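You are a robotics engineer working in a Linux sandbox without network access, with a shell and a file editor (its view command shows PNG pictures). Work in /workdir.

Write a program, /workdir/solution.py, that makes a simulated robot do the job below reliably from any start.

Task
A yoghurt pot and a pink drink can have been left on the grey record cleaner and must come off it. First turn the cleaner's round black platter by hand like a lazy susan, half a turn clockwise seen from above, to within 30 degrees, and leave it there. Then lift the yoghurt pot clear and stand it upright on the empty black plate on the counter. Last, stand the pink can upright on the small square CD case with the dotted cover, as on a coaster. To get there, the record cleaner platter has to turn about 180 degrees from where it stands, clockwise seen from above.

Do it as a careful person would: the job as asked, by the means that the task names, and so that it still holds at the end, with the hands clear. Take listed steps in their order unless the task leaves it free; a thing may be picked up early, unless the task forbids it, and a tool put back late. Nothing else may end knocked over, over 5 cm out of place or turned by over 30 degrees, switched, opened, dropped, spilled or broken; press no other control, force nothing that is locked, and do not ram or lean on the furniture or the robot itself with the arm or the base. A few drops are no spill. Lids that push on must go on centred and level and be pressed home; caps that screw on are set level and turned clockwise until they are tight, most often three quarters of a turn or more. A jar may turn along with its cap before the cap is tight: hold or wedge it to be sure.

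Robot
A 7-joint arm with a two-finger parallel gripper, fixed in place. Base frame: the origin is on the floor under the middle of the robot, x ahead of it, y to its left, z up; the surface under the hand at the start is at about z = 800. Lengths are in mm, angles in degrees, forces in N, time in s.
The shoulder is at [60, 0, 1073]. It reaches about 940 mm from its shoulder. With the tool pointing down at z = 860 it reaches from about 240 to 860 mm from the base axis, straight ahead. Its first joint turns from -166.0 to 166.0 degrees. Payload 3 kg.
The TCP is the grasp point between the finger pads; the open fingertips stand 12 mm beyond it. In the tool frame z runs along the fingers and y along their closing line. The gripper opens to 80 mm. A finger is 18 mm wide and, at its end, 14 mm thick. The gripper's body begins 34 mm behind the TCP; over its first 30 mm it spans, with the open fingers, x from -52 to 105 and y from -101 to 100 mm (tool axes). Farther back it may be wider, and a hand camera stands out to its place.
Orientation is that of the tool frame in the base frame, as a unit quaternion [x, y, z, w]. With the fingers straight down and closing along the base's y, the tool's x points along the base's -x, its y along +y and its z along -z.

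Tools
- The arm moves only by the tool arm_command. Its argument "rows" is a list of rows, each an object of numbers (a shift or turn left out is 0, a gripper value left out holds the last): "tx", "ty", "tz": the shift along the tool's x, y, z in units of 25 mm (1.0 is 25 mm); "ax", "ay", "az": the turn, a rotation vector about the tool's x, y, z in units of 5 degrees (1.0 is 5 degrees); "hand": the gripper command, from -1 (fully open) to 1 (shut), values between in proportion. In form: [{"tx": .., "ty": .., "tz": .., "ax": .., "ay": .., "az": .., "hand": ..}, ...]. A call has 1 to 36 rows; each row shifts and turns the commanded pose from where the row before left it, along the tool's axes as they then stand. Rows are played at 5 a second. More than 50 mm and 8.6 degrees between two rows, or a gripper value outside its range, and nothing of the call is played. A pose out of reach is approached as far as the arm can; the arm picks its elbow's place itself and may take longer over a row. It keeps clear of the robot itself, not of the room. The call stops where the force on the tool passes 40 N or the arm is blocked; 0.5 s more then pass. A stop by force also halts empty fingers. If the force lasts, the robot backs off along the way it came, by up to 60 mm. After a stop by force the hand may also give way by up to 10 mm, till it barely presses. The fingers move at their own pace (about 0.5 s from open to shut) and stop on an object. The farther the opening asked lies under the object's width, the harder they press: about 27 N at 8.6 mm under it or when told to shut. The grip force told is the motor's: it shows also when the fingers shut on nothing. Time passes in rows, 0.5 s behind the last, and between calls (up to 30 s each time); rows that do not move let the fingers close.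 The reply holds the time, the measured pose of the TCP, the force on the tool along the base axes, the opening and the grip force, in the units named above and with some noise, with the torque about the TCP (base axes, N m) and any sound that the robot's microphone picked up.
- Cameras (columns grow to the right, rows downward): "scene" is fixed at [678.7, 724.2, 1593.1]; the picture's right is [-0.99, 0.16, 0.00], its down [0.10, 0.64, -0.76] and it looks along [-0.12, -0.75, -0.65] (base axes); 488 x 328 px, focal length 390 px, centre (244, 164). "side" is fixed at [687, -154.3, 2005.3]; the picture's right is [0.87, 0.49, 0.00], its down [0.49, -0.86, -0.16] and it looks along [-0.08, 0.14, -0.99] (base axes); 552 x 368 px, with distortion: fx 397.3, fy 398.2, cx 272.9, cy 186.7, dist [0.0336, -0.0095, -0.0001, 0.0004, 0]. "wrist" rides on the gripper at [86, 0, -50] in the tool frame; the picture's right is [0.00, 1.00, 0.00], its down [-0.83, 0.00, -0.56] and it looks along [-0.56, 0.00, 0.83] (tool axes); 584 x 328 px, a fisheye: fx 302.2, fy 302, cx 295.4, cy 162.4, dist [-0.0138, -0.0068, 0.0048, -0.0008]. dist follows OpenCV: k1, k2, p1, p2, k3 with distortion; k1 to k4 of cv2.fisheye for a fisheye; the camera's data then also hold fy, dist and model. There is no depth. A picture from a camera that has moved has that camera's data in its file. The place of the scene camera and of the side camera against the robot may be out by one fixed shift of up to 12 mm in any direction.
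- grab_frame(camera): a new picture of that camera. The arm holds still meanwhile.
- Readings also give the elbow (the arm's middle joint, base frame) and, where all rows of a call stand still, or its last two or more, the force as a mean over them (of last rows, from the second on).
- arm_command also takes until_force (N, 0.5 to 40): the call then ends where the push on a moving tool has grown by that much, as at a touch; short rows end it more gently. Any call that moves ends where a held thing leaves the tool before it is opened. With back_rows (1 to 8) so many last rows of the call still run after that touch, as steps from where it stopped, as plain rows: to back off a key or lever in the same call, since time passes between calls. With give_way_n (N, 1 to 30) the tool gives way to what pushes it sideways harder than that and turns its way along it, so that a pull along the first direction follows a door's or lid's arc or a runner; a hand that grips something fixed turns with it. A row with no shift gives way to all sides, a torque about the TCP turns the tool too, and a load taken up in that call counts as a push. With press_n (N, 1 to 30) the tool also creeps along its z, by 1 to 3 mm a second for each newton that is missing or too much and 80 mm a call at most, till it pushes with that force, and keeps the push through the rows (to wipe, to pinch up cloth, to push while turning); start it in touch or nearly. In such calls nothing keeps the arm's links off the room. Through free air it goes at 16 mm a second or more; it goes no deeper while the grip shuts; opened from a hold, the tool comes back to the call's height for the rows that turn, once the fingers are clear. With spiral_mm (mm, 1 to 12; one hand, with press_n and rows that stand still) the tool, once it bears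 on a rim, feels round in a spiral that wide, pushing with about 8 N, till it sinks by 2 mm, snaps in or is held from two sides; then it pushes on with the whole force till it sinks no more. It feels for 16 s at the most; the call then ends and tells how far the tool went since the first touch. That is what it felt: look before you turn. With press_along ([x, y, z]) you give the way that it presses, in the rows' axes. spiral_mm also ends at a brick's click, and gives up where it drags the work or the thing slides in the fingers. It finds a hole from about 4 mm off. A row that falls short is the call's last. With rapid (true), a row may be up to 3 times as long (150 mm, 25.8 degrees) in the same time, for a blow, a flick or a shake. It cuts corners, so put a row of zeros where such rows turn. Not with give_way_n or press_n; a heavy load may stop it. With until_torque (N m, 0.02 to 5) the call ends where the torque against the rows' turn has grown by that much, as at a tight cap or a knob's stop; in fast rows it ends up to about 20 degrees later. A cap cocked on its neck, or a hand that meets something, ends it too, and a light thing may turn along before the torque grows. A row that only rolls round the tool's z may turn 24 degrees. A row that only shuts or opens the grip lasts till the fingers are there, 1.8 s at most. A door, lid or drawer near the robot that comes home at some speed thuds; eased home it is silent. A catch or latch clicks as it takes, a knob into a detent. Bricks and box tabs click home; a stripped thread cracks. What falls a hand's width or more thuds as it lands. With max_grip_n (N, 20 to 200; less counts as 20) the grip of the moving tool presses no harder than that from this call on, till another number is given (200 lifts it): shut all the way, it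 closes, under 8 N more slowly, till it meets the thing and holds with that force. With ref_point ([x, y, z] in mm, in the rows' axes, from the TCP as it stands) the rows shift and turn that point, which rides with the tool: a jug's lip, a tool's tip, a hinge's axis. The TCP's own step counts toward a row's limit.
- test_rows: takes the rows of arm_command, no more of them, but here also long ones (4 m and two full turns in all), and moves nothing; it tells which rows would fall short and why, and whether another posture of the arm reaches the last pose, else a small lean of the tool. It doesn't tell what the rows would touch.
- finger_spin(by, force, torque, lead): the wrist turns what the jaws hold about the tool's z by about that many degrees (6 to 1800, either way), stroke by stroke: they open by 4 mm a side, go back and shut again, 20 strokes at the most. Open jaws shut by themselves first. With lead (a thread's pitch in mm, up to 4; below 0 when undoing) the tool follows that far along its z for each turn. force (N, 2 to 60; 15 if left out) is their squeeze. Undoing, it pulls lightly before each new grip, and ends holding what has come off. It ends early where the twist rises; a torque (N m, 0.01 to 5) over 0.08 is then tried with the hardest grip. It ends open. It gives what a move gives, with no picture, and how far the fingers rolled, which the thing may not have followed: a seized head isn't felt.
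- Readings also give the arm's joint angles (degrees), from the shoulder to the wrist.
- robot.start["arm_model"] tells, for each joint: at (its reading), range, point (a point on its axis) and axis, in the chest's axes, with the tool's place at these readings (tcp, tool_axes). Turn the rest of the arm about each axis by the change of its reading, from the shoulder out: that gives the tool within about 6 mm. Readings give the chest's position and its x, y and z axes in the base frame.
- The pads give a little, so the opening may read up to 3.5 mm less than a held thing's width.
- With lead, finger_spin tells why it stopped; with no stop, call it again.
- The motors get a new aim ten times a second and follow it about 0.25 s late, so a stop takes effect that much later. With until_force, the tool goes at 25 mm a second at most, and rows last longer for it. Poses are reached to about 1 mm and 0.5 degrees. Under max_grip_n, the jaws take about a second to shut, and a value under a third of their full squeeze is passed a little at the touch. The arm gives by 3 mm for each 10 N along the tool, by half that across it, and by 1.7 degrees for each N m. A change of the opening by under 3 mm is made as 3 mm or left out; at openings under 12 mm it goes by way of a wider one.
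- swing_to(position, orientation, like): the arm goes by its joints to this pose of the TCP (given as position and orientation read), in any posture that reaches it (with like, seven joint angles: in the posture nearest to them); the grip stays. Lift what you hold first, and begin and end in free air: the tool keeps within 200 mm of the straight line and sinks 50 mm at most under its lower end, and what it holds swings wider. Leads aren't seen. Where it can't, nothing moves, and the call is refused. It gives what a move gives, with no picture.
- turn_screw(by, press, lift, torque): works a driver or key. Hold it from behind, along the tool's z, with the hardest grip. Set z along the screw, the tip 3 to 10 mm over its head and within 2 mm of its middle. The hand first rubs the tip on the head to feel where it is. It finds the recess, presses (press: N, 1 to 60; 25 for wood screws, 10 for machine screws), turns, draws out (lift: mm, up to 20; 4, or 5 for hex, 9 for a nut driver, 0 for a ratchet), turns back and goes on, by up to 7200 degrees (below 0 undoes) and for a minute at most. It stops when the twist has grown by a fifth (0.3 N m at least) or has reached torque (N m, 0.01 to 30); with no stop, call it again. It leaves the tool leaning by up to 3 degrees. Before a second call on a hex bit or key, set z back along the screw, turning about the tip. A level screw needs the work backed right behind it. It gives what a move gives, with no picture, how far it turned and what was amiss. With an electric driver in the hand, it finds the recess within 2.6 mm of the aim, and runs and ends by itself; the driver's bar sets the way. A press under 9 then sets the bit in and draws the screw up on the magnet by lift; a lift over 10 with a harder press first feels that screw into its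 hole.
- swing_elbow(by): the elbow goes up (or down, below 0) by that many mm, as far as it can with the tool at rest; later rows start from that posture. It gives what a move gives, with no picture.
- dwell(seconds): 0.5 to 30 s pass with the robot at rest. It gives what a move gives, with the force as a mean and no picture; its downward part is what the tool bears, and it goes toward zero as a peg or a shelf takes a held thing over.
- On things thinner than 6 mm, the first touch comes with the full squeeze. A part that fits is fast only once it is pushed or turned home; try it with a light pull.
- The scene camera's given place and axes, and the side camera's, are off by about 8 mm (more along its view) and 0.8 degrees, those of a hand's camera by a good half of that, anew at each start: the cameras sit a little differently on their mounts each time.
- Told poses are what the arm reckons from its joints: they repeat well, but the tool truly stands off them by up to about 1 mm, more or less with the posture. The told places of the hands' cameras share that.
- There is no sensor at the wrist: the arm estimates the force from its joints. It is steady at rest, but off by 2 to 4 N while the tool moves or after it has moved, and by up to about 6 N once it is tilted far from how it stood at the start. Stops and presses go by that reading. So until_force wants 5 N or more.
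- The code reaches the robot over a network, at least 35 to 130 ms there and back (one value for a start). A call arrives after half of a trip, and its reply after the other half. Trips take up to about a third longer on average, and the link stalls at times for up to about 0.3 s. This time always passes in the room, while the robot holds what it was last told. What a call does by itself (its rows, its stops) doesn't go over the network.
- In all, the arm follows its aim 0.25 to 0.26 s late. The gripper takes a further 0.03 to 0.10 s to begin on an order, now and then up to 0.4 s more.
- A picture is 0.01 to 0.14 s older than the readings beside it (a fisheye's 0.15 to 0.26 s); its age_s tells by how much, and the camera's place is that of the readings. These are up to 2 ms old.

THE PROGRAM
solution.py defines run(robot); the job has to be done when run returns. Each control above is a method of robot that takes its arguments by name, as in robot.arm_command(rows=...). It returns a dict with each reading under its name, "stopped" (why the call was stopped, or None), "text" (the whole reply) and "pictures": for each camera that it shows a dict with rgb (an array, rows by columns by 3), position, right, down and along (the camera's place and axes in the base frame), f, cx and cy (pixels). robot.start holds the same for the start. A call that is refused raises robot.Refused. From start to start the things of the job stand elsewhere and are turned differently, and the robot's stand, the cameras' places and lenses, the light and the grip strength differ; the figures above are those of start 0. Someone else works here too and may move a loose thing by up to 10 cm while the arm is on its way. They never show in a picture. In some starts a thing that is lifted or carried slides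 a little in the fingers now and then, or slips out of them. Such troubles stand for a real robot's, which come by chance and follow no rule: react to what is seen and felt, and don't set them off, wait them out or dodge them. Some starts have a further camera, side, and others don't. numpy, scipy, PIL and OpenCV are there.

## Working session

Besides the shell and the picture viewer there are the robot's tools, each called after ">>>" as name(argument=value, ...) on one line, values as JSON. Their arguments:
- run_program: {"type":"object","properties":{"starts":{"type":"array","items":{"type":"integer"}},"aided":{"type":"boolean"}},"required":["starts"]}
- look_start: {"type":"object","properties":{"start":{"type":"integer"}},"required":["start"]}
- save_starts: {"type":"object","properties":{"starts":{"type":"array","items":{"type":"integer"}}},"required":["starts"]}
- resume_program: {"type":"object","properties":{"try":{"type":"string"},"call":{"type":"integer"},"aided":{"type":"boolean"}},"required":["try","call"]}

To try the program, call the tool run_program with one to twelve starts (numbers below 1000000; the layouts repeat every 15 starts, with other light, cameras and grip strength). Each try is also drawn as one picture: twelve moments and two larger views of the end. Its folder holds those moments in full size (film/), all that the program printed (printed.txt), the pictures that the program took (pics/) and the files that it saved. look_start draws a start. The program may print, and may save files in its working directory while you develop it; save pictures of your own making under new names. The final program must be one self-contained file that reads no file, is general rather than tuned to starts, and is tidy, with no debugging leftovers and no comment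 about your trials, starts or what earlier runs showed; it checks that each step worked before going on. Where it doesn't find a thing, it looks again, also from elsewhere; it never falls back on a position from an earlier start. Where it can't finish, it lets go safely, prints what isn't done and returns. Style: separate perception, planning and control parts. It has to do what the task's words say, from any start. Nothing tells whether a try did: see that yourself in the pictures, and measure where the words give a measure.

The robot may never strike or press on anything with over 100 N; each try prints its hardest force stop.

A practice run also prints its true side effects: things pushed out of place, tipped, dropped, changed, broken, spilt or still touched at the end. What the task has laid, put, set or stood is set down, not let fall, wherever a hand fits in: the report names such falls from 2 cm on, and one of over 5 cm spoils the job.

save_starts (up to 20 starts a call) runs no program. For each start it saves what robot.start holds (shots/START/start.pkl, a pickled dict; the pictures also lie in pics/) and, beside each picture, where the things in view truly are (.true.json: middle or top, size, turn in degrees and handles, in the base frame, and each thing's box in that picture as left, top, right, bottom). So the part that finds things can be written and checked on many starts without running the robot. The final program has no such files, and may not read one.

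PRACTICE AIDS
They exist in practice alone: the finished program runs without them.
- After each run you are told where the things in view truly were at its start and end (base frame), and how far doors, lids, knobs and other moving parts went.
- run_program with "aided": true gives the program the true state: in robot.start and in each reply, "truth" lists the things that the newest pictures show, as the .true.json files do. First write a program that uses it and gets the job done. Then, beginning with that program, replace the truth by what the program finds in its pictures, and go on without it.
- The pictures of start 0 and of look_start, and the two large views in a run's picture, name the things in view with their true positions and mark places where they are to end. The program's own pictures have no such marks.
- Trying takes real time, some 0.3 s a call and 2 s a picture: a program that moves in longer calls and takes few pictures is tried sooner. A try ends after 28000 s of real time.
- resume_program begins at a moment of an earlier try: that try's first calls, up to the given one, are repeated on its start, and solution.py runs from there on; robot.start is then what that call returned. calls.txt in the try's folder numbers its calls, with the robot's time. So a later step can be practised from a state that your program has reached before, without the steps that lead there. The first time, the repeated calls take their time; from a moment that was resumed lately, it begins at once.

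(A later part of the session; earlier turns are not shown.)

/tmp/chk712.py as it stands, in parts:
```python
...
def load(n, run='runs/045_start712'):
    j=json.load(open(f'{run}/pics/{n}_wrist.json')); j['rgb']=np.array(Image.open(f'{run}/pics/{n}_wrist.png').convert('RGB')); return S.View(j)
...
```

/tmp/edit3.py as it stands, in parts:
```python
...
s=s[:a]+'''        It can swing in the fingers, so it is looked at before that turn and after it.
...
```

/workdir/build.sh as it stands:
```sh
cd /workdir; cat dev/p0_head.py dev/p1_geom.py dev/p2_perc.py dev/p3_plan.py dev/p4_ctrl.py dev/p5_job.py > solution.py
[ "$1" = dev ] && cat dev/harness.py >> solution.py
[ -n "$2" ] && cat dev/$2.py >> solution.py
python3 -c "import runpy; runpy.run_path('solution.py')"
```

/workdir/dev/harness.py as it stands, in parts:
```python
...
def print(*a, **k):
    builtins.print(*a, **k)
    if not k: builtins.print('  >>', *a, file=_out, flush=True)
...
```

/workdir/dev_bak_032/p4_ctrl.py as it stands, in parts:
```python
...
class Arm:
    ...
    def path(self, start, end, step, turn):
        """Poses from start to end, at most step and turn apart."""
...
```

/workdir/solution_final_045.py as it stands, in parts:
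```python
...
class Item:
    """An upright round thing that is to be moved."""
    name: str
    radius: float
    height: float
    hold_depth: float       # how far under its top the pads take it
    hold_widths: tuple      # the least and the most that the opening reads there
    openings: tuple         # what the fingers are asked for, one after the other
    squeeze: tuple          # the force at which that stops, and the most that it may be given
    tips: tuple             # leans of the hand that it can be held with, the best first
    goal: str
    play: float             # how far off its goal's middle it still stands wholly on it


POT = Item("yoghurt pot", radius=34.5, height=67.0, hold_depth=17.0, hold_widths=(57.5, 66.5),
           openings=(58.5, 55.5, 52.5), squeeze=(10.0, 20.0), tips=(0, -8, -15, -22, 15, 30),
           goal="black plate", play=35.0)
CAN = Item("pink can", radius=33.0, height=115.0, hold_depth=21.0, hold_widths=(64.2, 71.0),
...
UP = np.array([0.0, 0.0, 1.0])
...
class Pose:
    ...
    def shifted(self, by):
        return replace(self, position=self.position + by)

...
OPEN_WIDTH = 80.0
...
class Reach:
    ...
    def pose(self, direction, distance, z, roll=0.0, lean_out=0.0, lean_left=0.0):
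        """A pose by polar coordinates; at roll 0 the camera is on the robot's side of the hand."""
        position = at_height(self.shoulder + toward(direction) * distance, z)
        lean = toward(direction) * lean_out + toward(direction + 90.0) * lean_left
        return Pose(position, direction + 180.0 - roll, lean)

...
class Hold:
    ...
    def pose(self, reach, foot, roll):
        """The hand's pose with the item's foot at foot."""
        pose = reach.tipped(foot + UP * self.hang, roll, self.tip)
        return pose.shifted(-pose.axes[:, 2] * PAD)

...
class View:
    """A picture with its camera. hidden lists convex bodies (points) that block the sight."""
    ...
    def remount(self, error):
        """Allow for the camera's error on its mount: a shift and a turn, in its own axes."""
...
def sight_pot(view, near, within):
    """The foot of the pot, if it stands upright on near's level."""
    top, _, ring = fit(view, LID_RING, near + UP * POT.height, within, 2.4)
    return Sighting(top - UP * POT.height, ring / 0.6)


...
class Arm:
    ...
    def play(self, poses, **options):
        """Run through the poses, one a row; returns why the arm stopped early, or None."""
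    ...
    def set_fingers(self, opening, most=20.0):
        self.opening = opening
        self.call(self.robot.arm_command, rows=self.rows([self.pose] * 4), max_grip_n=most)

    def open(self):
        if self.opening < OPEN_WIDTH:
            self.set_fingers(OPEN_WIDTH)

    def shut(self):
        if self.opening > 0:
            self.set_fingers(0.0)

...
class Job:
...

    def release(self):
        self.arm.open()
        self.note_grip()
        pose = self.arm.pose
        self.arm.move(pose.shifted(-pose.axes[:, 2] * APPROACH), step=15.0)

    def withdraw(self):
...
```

View /tmp/rel.png

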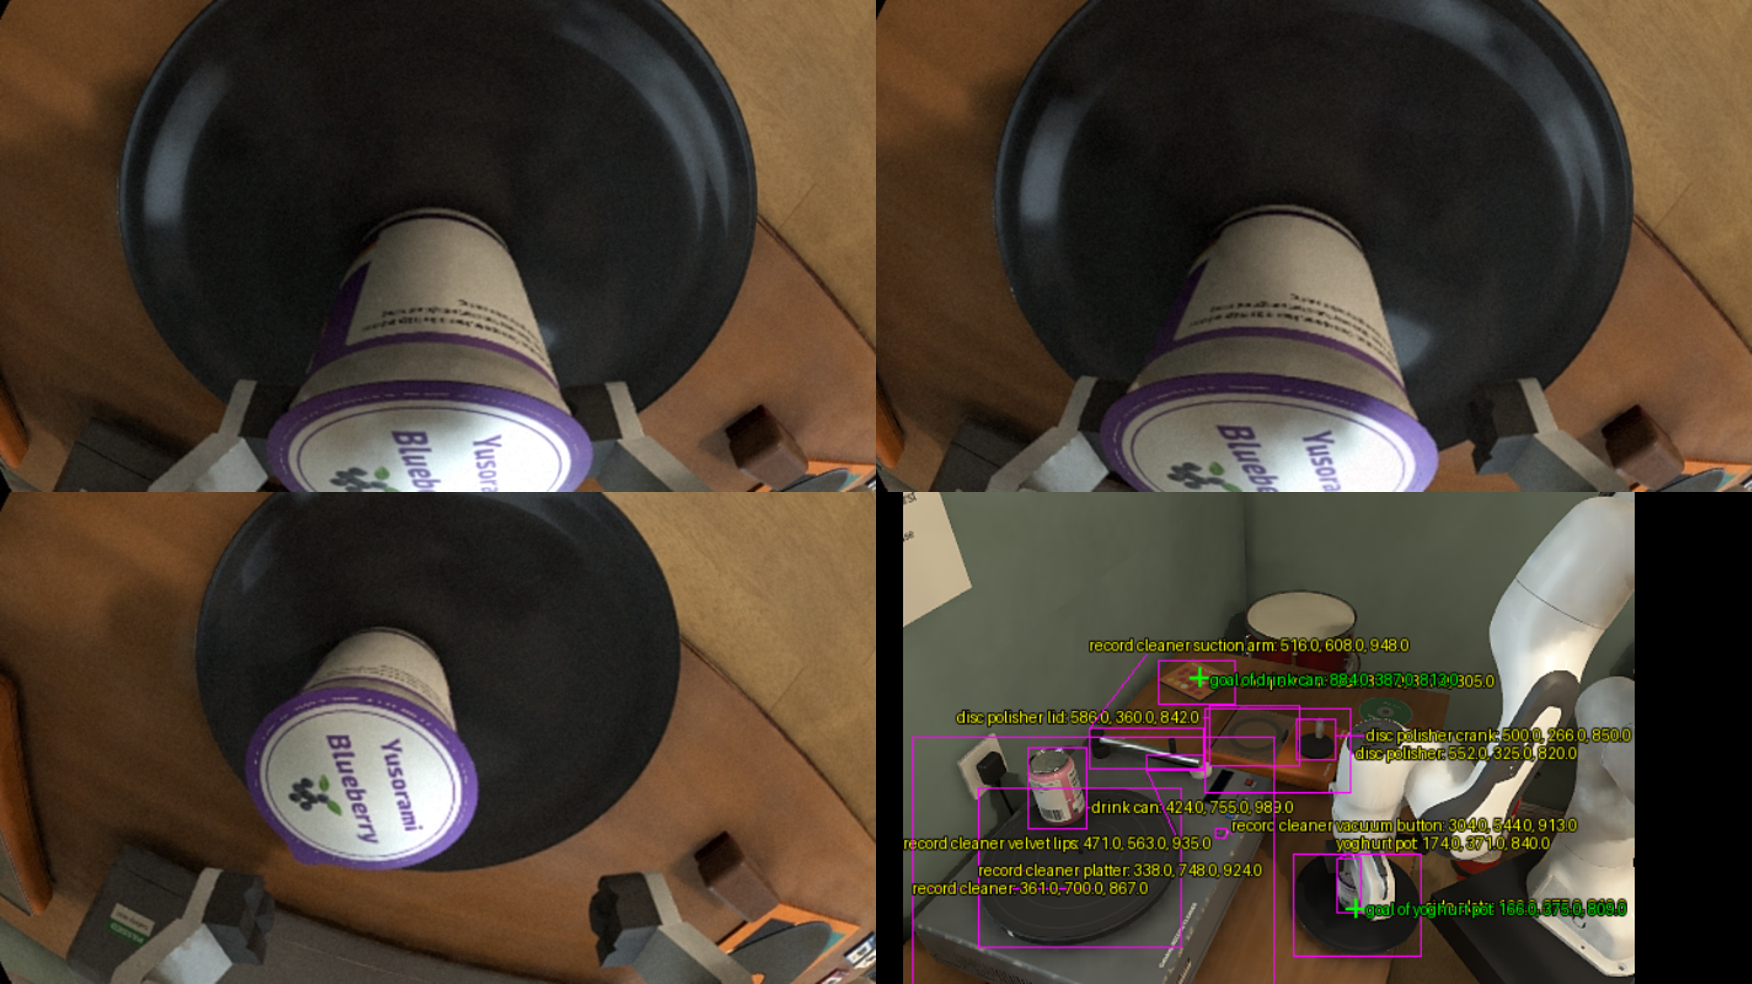

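```bash
cd /workdir && sed -n 1259,1352p solution.py; sed -n 699,719p solution.py; cat > /tmp/relsight.py <<'E'
import sys, json, glob, numpy as np
sys.path.insert(0,'/workdir'); sys.dont_write_bytecode=True
import solution_final_045 as S
from PIL import Image
err=np.array([2.02,-1.79,0.31,0.17,0.4,0.13])
for n in (46,47,48):
    f=sorted(glob.glob(f'runs/0{n}_start712/pics/*_wrist.png'))[-1]
    j=json.load(open(f[:-4]+'.json')); j['rgb']=np.array(Image.open(f).convert('RGB'))
    v=S.View(j).remount(err); s=S.sight_pot(v,np.array([167,375,806.]),15.); print(n,s.position.round(1),round(s.belief,2))
E
python3 /tmp/relsight.py
cat > solution.py <<'E'
def run(robot):
    robot.arm_command(rows=[{"hand": 1 - 66 / 40}] * 3, max_grip_n=20)
    r = robot.arm_command(rows=[{"tz": 0.08}] * 2)
    print(r["position"], r["force"], r["grip_width"])
    r = robot.arm_command(rows=[{"hand": -1}] * 4, max_grip_n=20)
    robot.grab_frame(camera="wrist")
    robot.arm_command(rows=[{"tz": -0.55}] * 4)
    robot.grab_frame(camera="wrist")
E
```

```text
class Setback(Exception):
    """A step did not go as planned."""


class Arm:
    """Moves the hand along poses and keeps the newest readings."""
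    ROWS_PER_CALL = 36

    def __init__(self, robot):
        self.robot = robot
        self.reading = robot.start
        shoulder = np.add(robot.start["chest position"], robot.start["arm_model"]["point"][1])
        self.reach = Reach(shoulder)
        self.opening = OPEN_WIDTH       # what the fingers were last asked for

    @property
    def pose(self):
        return Pose.from_reading(self.reading["position"], self.reading["orientation"])

    @property
    def roll(self):
        return self.reach.polar(self.pose)[3]

    @property
    def width(self):
        return self.reading["grip_width"]

    @property
    def holding(self):
        """Whether something keeps the fingers apart."""
        return self.width > max(self.opening + 0.8, 40.0) and self.reading["grip_force"] > 3

    def call(self, control, **arguments):
        try:
            self.reading = control(**arguments)
        except self.robot.Refused as refusal:
            raise Setback(f"the robot refused ({refusal})") from refusal
        return self.reading["stopped"]

    def rows(self, poses):
        rows, last = [], self.pose
        for pose in poses:
            shift = (pose.position - last.position) @ last.axes / 25.0
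            turn = Rotation.from_matrix(last.axes.T @ pose.axes).as_rotvec(degrees=True) / 5.0
            values = [*shift.tolist(), *turn.tolist(), 1.0 - 2.0 * self.opening / OPEN_WIDTH]
            rows.append(dict(zip(("tx", "ty", "tz", "ax", "ay", "az", "hand"), values)))
            last = pose
        return rows

    def play(self, poses, **options):
        """Run through the poses, one a row; returns why the arm stopped early, or None."""
        rows = self.rows(poses)
        for first in range(0, len(rows), self.ROWS_PER_CALL):
            last = min(first + self.ROWS_PER_CALL, len(rows))
            stopped = self.call(self.robot.arm_command, rows=rows[first:last], **options)
            if stopped:
                return stopped
            if np.linalg.norm(self.pose.position - poses[last - 1].position) > 15:
                return "it fell short"
        return None

    def paced(self, way, step, turn):
        """Poses along a way, at most step and turn apart, that begin and end slowly."""
        rows = np.cumsum([0.0] + [
            max(np.linalg.norm(b.position - a.position) / step,
                np.degrees(Rotation.from_matrix(a.axes.T @ b.axes).magnitude()) / turn, 1e-6)
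            for a, b in zip(way, way[1:])])
        if rows[-1] < 0.04:
            return way[-1:]
        marks = np.interp(rows[-1] * eased(int(np.ceil(rows[-1])) + 3), rows, range(len(way)))
        legs = np.minimum(marks.astype(int), len(way) - 2)
        return [self.reach.between(way[leg], way[leg + 1], [mark - leg])[0]
                for leg, mark in zip(legs, marks)]

    def run_through(self, poses):
        stopped = self.play(poses + poses[-1:])
        if stopped:
            raise Setback(f"the arm was stopped ({stopped})")

    def glide(self, way):
        """Go through free air along closely spaced poses, and come to rest."""
        self.run_through(self.paced([self.pose] + way, step=36.0, turn=7.5))

    def move(self, *waypoints, step=42.0, turn=7.5, precision=3.0):
        """Go through free air by way of these poses, halting at each."""
        for _ in range(2):
            poses = []
            for first, last in zip((self.pose,) + waypoints, waypoints):
                leg = self.reach.between(first, last, np.linspace(0, 1, 9))
                poses += self.paced(leg, step, turn)
            self.run_through(poses)
            if np.linalg.norm(self.pose.position - poses[-1].position) < precision:
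                return
            waypoints = (poses[-1],)
def sight_pot(view, near, within):
    """The foot of the pot, if it stands upright on near's level."""
    top, _, ring = fit(view, LID_RING, near + UP * POT.height, within, 2.4)
    return Sighting(top - UP * POT.height, ring / 0.6)


CAN_PROFILE = np.array([(CanTop.RIM, 0.5), (CAN.radius, 14), (CAN.radius, 106), (24.0, 115)])


def sight_can(view, near, within):
    """The foot of the can, if it stands upright on near's level."""
    sightings = []
    for top, _, pink in fits(view, CanTop(), near + UP * CAN.height, within, 2.5):
        outline = silhouette(view, top, CAN_PROFILE[:3],
                             lambda light, red, blue: np.hypot(light / 0.6, red / 0.25),
                             widest_gap=2.0)
        top, _, edge = fit(view, outline, top, 7.5, 1.5)
        sightings.append(Sighting(top - UP * CAN.height, pink * edge / 0.37))
    return max(sightings, key=lambda sighting: sighting.belief)


46 [166.1 376.2 806. ] 1.15
47 [174.5 372.9 806. ] 1.42
48 [156.5 369.9 806. ] -0.02
```

>>> resume_program(try="045_start712", call=59, aided=true)

```text
start 712: the program ran to its end; ended at 161 s after 6 calls; force stops 0; side effects: none; picture: runs/050_start712/film.png
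truly, at the start (base frame, mm): record cleaner platter middle [338.0, 748.0, 924.0], turned to -0.0 degrees (shut 0.0, open 360.0); yoghurt pot middle [377.0, 800.0, 966.0], turned -96.0 degrees; side plate middle [166.0, 375.0, 810.0], turned 44.0 degrees; drink can middle [253.0, 733.0, 989.0], turned -59.0 degrees; compact disc case middle [884.0, 387.0, 805.0], turned -153.0 degrees; record cleaner vacuum button middle [304.0, 544.0, 913.0], slid to -0.0 (shut 0.0, open 2.0)
truly, at the end (base frame, mm): record cleaner platter middle [338.0, 748.0, 924.0], turned to 186.0 degrees (shut 0.0, open 360.0); yoghurt pot middle [168.0, 373.0, 840.0], turned 83.0 degrees; side plate middle [166.0, 375.0, 810.0], turned 44.0 degrees; drink can middle [424.0, 755.0, 989.0], turned 115.0 degrees; compact disc case middle [884.0, 387.0, 805.0], turned -153.0 degrees; record cleaner vacuum button middle [304.0, 544.0, 913.0], slid to -0.0 (shut 0.0, open 2.0); record cleaner power button middle [389.0, 460.0, 913.0], slid to -0.0 (shut 0.0, open 2.0); velvet record brush middle [0.0, 566.0, 816.0], turned 125.0 degrees; disc polisher crank middle [500.0, 266.0, 850.0], turned to 0.0 degrees (shut 0.0, open 360.0); record cleaner velvet lips middle [471.0, 563.0, 935.0], slid to -0.0 (shut 0.0, open 4.0); record cleaner middle [361.0, 700.0, 867.0], turned -45.0 degrees; boxed record set middle [348.0, 317.0, 584.0], turned -45.0 degrees; disc polisher middle [552.0, 325.0, 820.0], turned -45.0 degrees; record cleaner suction arm middle [516.0, 608.0, 948.0], turned to 0.0 degrees (shut 0.0, open 50.0); disc polisher lid middle [586.0, 360.0, 842.0], turned to -0.0 degrees (shut 0.0, open 105.0); boxed record set middle [35.0, 630.0, 584.0], turned -45.0 degrees
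truly, parts that move: record cleaner platter turns from 0 (shut) to 360 (open) degrees: -0 at the start, -0 to 186 on the way, 186 at the end; record cleaner vacuum button slides from 0 (shut) to 2 (open) mm: -0 at the start, -0 to -0 on the way, -0 at the end; disc polisher crank turns from 0 (shut) to 360 (open) degrees: 0 at the start, 0 to 0 on the way, 0 at the end; record cleaner velvet lips slides from 0 (shut) to 4 (open) mm: -0 at the start, -0 to -0 on the way, -0 at the end; disc polisher lid turns from 0 (shut) to 105 (open) degrees: -0 at the start, -0 to -0 on the way, -0 at the end; record cleaner suction arm turns from 0 (shut) to 50 (open) degrees: 0 at the start, 0 to 0 on the way, 0 at the end; record cleaner power button slides from 0 (shut) to 2 (open) mm: -0 at the start, -0 to -0 on the way, -0 at the end
[167.1, 376.1, 861.0] [0.1, -2.2, 1.0] 65.7
```

```bash
cd /workdir && cat > solution.py <<'E'
def run(robot):
    r = robot.arm_command(rows=[{"tz": 0.1}, {"hand": -1}, {}, {}], max_grip_n=20)
    print(r["position"], r["force"], r["grip_width"])
    robot.grab_frame(camera="wrist")
    robot.arm_command(rows=[{"tz": -0.55}] * 4)
    robot.grab_frame(camera="wrist")
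E
```

```text
(no output)
```

>>> resume_program(try="045_start712", call=59, aided=true)

```text
start 712: the program ran to its end; ended at 158 s after 4 calls; force stops 0; side effects: none; picture: runs/051_start712/film.png
truly, at the start (base frame, mm): record cleaner platter middle [338.0, 748.0, 924.0], turned to -0.0 degrees (shut 0.0, open 360.0); yoghurt pot middle [377.0, 800.0, 966.0], turned -96.0 degrees; side plate middle [166.0, 375.0, 810.0], turned 44.0 degrees; drink can middle [253.0, 733.0, 989.0], turned -59.0 degrees; compact disc case middle [884.0, 387.0, 805.0], turned -153.0 degrees; record cleaner vacuum button middle [304.0, 544.0, 913.0], slid to -0.0 (shut 0.0, open 2.0)
truly, at the end (base frame, mm): record cleaner platter middle [338.0, 748.0, 924.0], turned to 186.0 degrees (shut 0.0, open 360.0); yoghurt pot middle [169.0, 373.0, 840.0], turned 84.0 degrees; side plate middle [166.0, 375.0, 810.0], turned 44.0 degrees; drink can middle [424.0, 755.0, 989.0], turned 115.0 degrees; compact disc case middle [884.0, 387.0, 805.0], turned -153.0 degrees; record cleaner vacuum button middle [304.0, 544.0, 913.0], slid to -0.0 (shut 0.0, open 2.0); record cleaner power button middle [389.0, 460.0, 913.0], slid to -0.0 (shut 0.0, open 2.0); velvet record brush middle [0.0, 566.0, 816.0], turned 125.0 degrees; disc polisher crank middle [500.0, 266.0, 850.0], turned to 0.0 degrees (shut 0.0, open 360.0); record cleaner velvet lips middle [471.0, 563.0, 935.0], slid to -0.0 (shut 0.0, open 4.0); record cleaner middle [361.0, 700.0, 867.0], turned -45.0 degrees; boxed record set middle [348.0, 317.0, 584.0], turned -45.0 degrees; disc polisher middle [552.0, 325.0, 820.0], turned -45.0 degrees; record cleaner suction arm middle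 [516.0, 608.0, 948.0], turned to 0.0 degrees (shut 0.0, open 50.0); disc polisher lid middle [586.0, 360.0, 842.0], turned to -0.0 degrees (shut 0.0, open 105.0); boxed record set middle [35.0, 630.0, 584.0], turned -45.0 degrees
truly, parts that move: record cleaner platter turns from 0 (shut) to 360 (open) degrees: -0 at the start, -0 to 186 on the way, 186 at the end; record cleaner vacuum button slides from 0 (shut) to 2 (open) mm: -0 at the start, -0 to -0 on the way, -0 at the end; disc polisher crank turns from 0 (shut) to 360 (open) degrees: 0 at the start, 0 to 0 on the way, 0 at the end; record cleaner velvet lips slides from 0 (shut) to 4 (open) mm: -0 at the start, -0 to -0 on the way, -0 at the end; disc polisher lid turns from 0 (shut) to 105 (open) degrees: -0 at the start, -0 to -0 on the way, -0 at the end; record cleaner suction arm turns from 0 (shut) to 50 (open) degrees: 0 at the start, 0 to 0 on the way, 0 at the end; record cleaner power button slides from 0 (shut) to 2 (open) mm: -0 at the start, -0 to -0 on the way, -0 at the end
[166.8, 375.7, 862.5] [0.3, -2.9, 1.3] 79.6
```

```bash
cd /workdir && cp solution_final_045.py solution.py && md5sum solution.py
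```

```text
8d0e1638700ace5a2a09bf856aa73b58  solution.py
```

```bash
cd /workdir && bash build.sh && md5sum solution.py && rm -rf dev_bak_045 && cp -r dev dev_bak_045 && python3 - <<'E'
import glob
def sub(old,new):
    hits=[f for f in glob.glob('dev/p[0-5]_*.py') if old in open(f).read()]
    assert len(hits)==1,(old,hits)
    s=open(hits[0]).read(); assert s.count(old)==1
    open(hits[0],'w').write(s.replace(old,new))
sub('''    play: float             # how far off its goal's middle it still stands wholly on it
''','''    play: float             # how far off its goal's middle it still stands wholly on it
    has_rim: bool = False   # whether a rim stands out over the pads that hold it
''')
sub('goal="black plate", play=35.0)','goal="black plate", play=35.0, has_rim=True)')
sub('''    def shut(self):
''','''    def unhook(self):
        """Loosen the grip and sink a little, so that an opening finger can't take a rim along."""
        self.set_fingers(min(self.width + 5.0, OPEN_WIDTH))
        self.play([self.pose.shifted(-UP * depth) for depth in (2.0, 4.0)], until_force=8.0)

    def shut(self):
''')
sub('''    def release(self):
        self.arm.open()
''','''    def release(self):
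        """Let go of the held item and draw the hand back."""
        if self.hold.item.has_rim:
            self.arm.unhook()
        self.arm.open()
''')
E
bash build.sh && diff solution_final_045.py solution.py; awk 'length>100' solution.py | wc -l; grep -n "release()" solution.py; md5sum solution.py
```

```text
8d0e1638700ace5a2a09bf856aa73b58  solution.py
43a44
>     has_rim: bool = False   # whether a rim stands out over the pads that hold it
48c49
<            goal="black plate", play=35.0)
---
>            goal="black plate", play=35.0, has_rim=True)
1382a1384,1388
>     def unhook(self):
>         """Loosen the grip and sink a little, so that an opening finger can't take a rim along."""
>         self.set_fingers(min(self.width + 5.0, OPEN_WIDTH))
>         self.play([self.pose.shifted(-UP * depth) for depth in (2.0, 4.0)], until_force=8.0)
> 
1842a1849,1851
>         """Let go of the held item and draw the hand back."""
>         if self.hold.item.has_rim:
>             self.arm.unhook()
0
1837:        self.release()
1846:            self.release()
df7f3fe546d3c9f7b4f1a0ceb2104dba  solution.py
```

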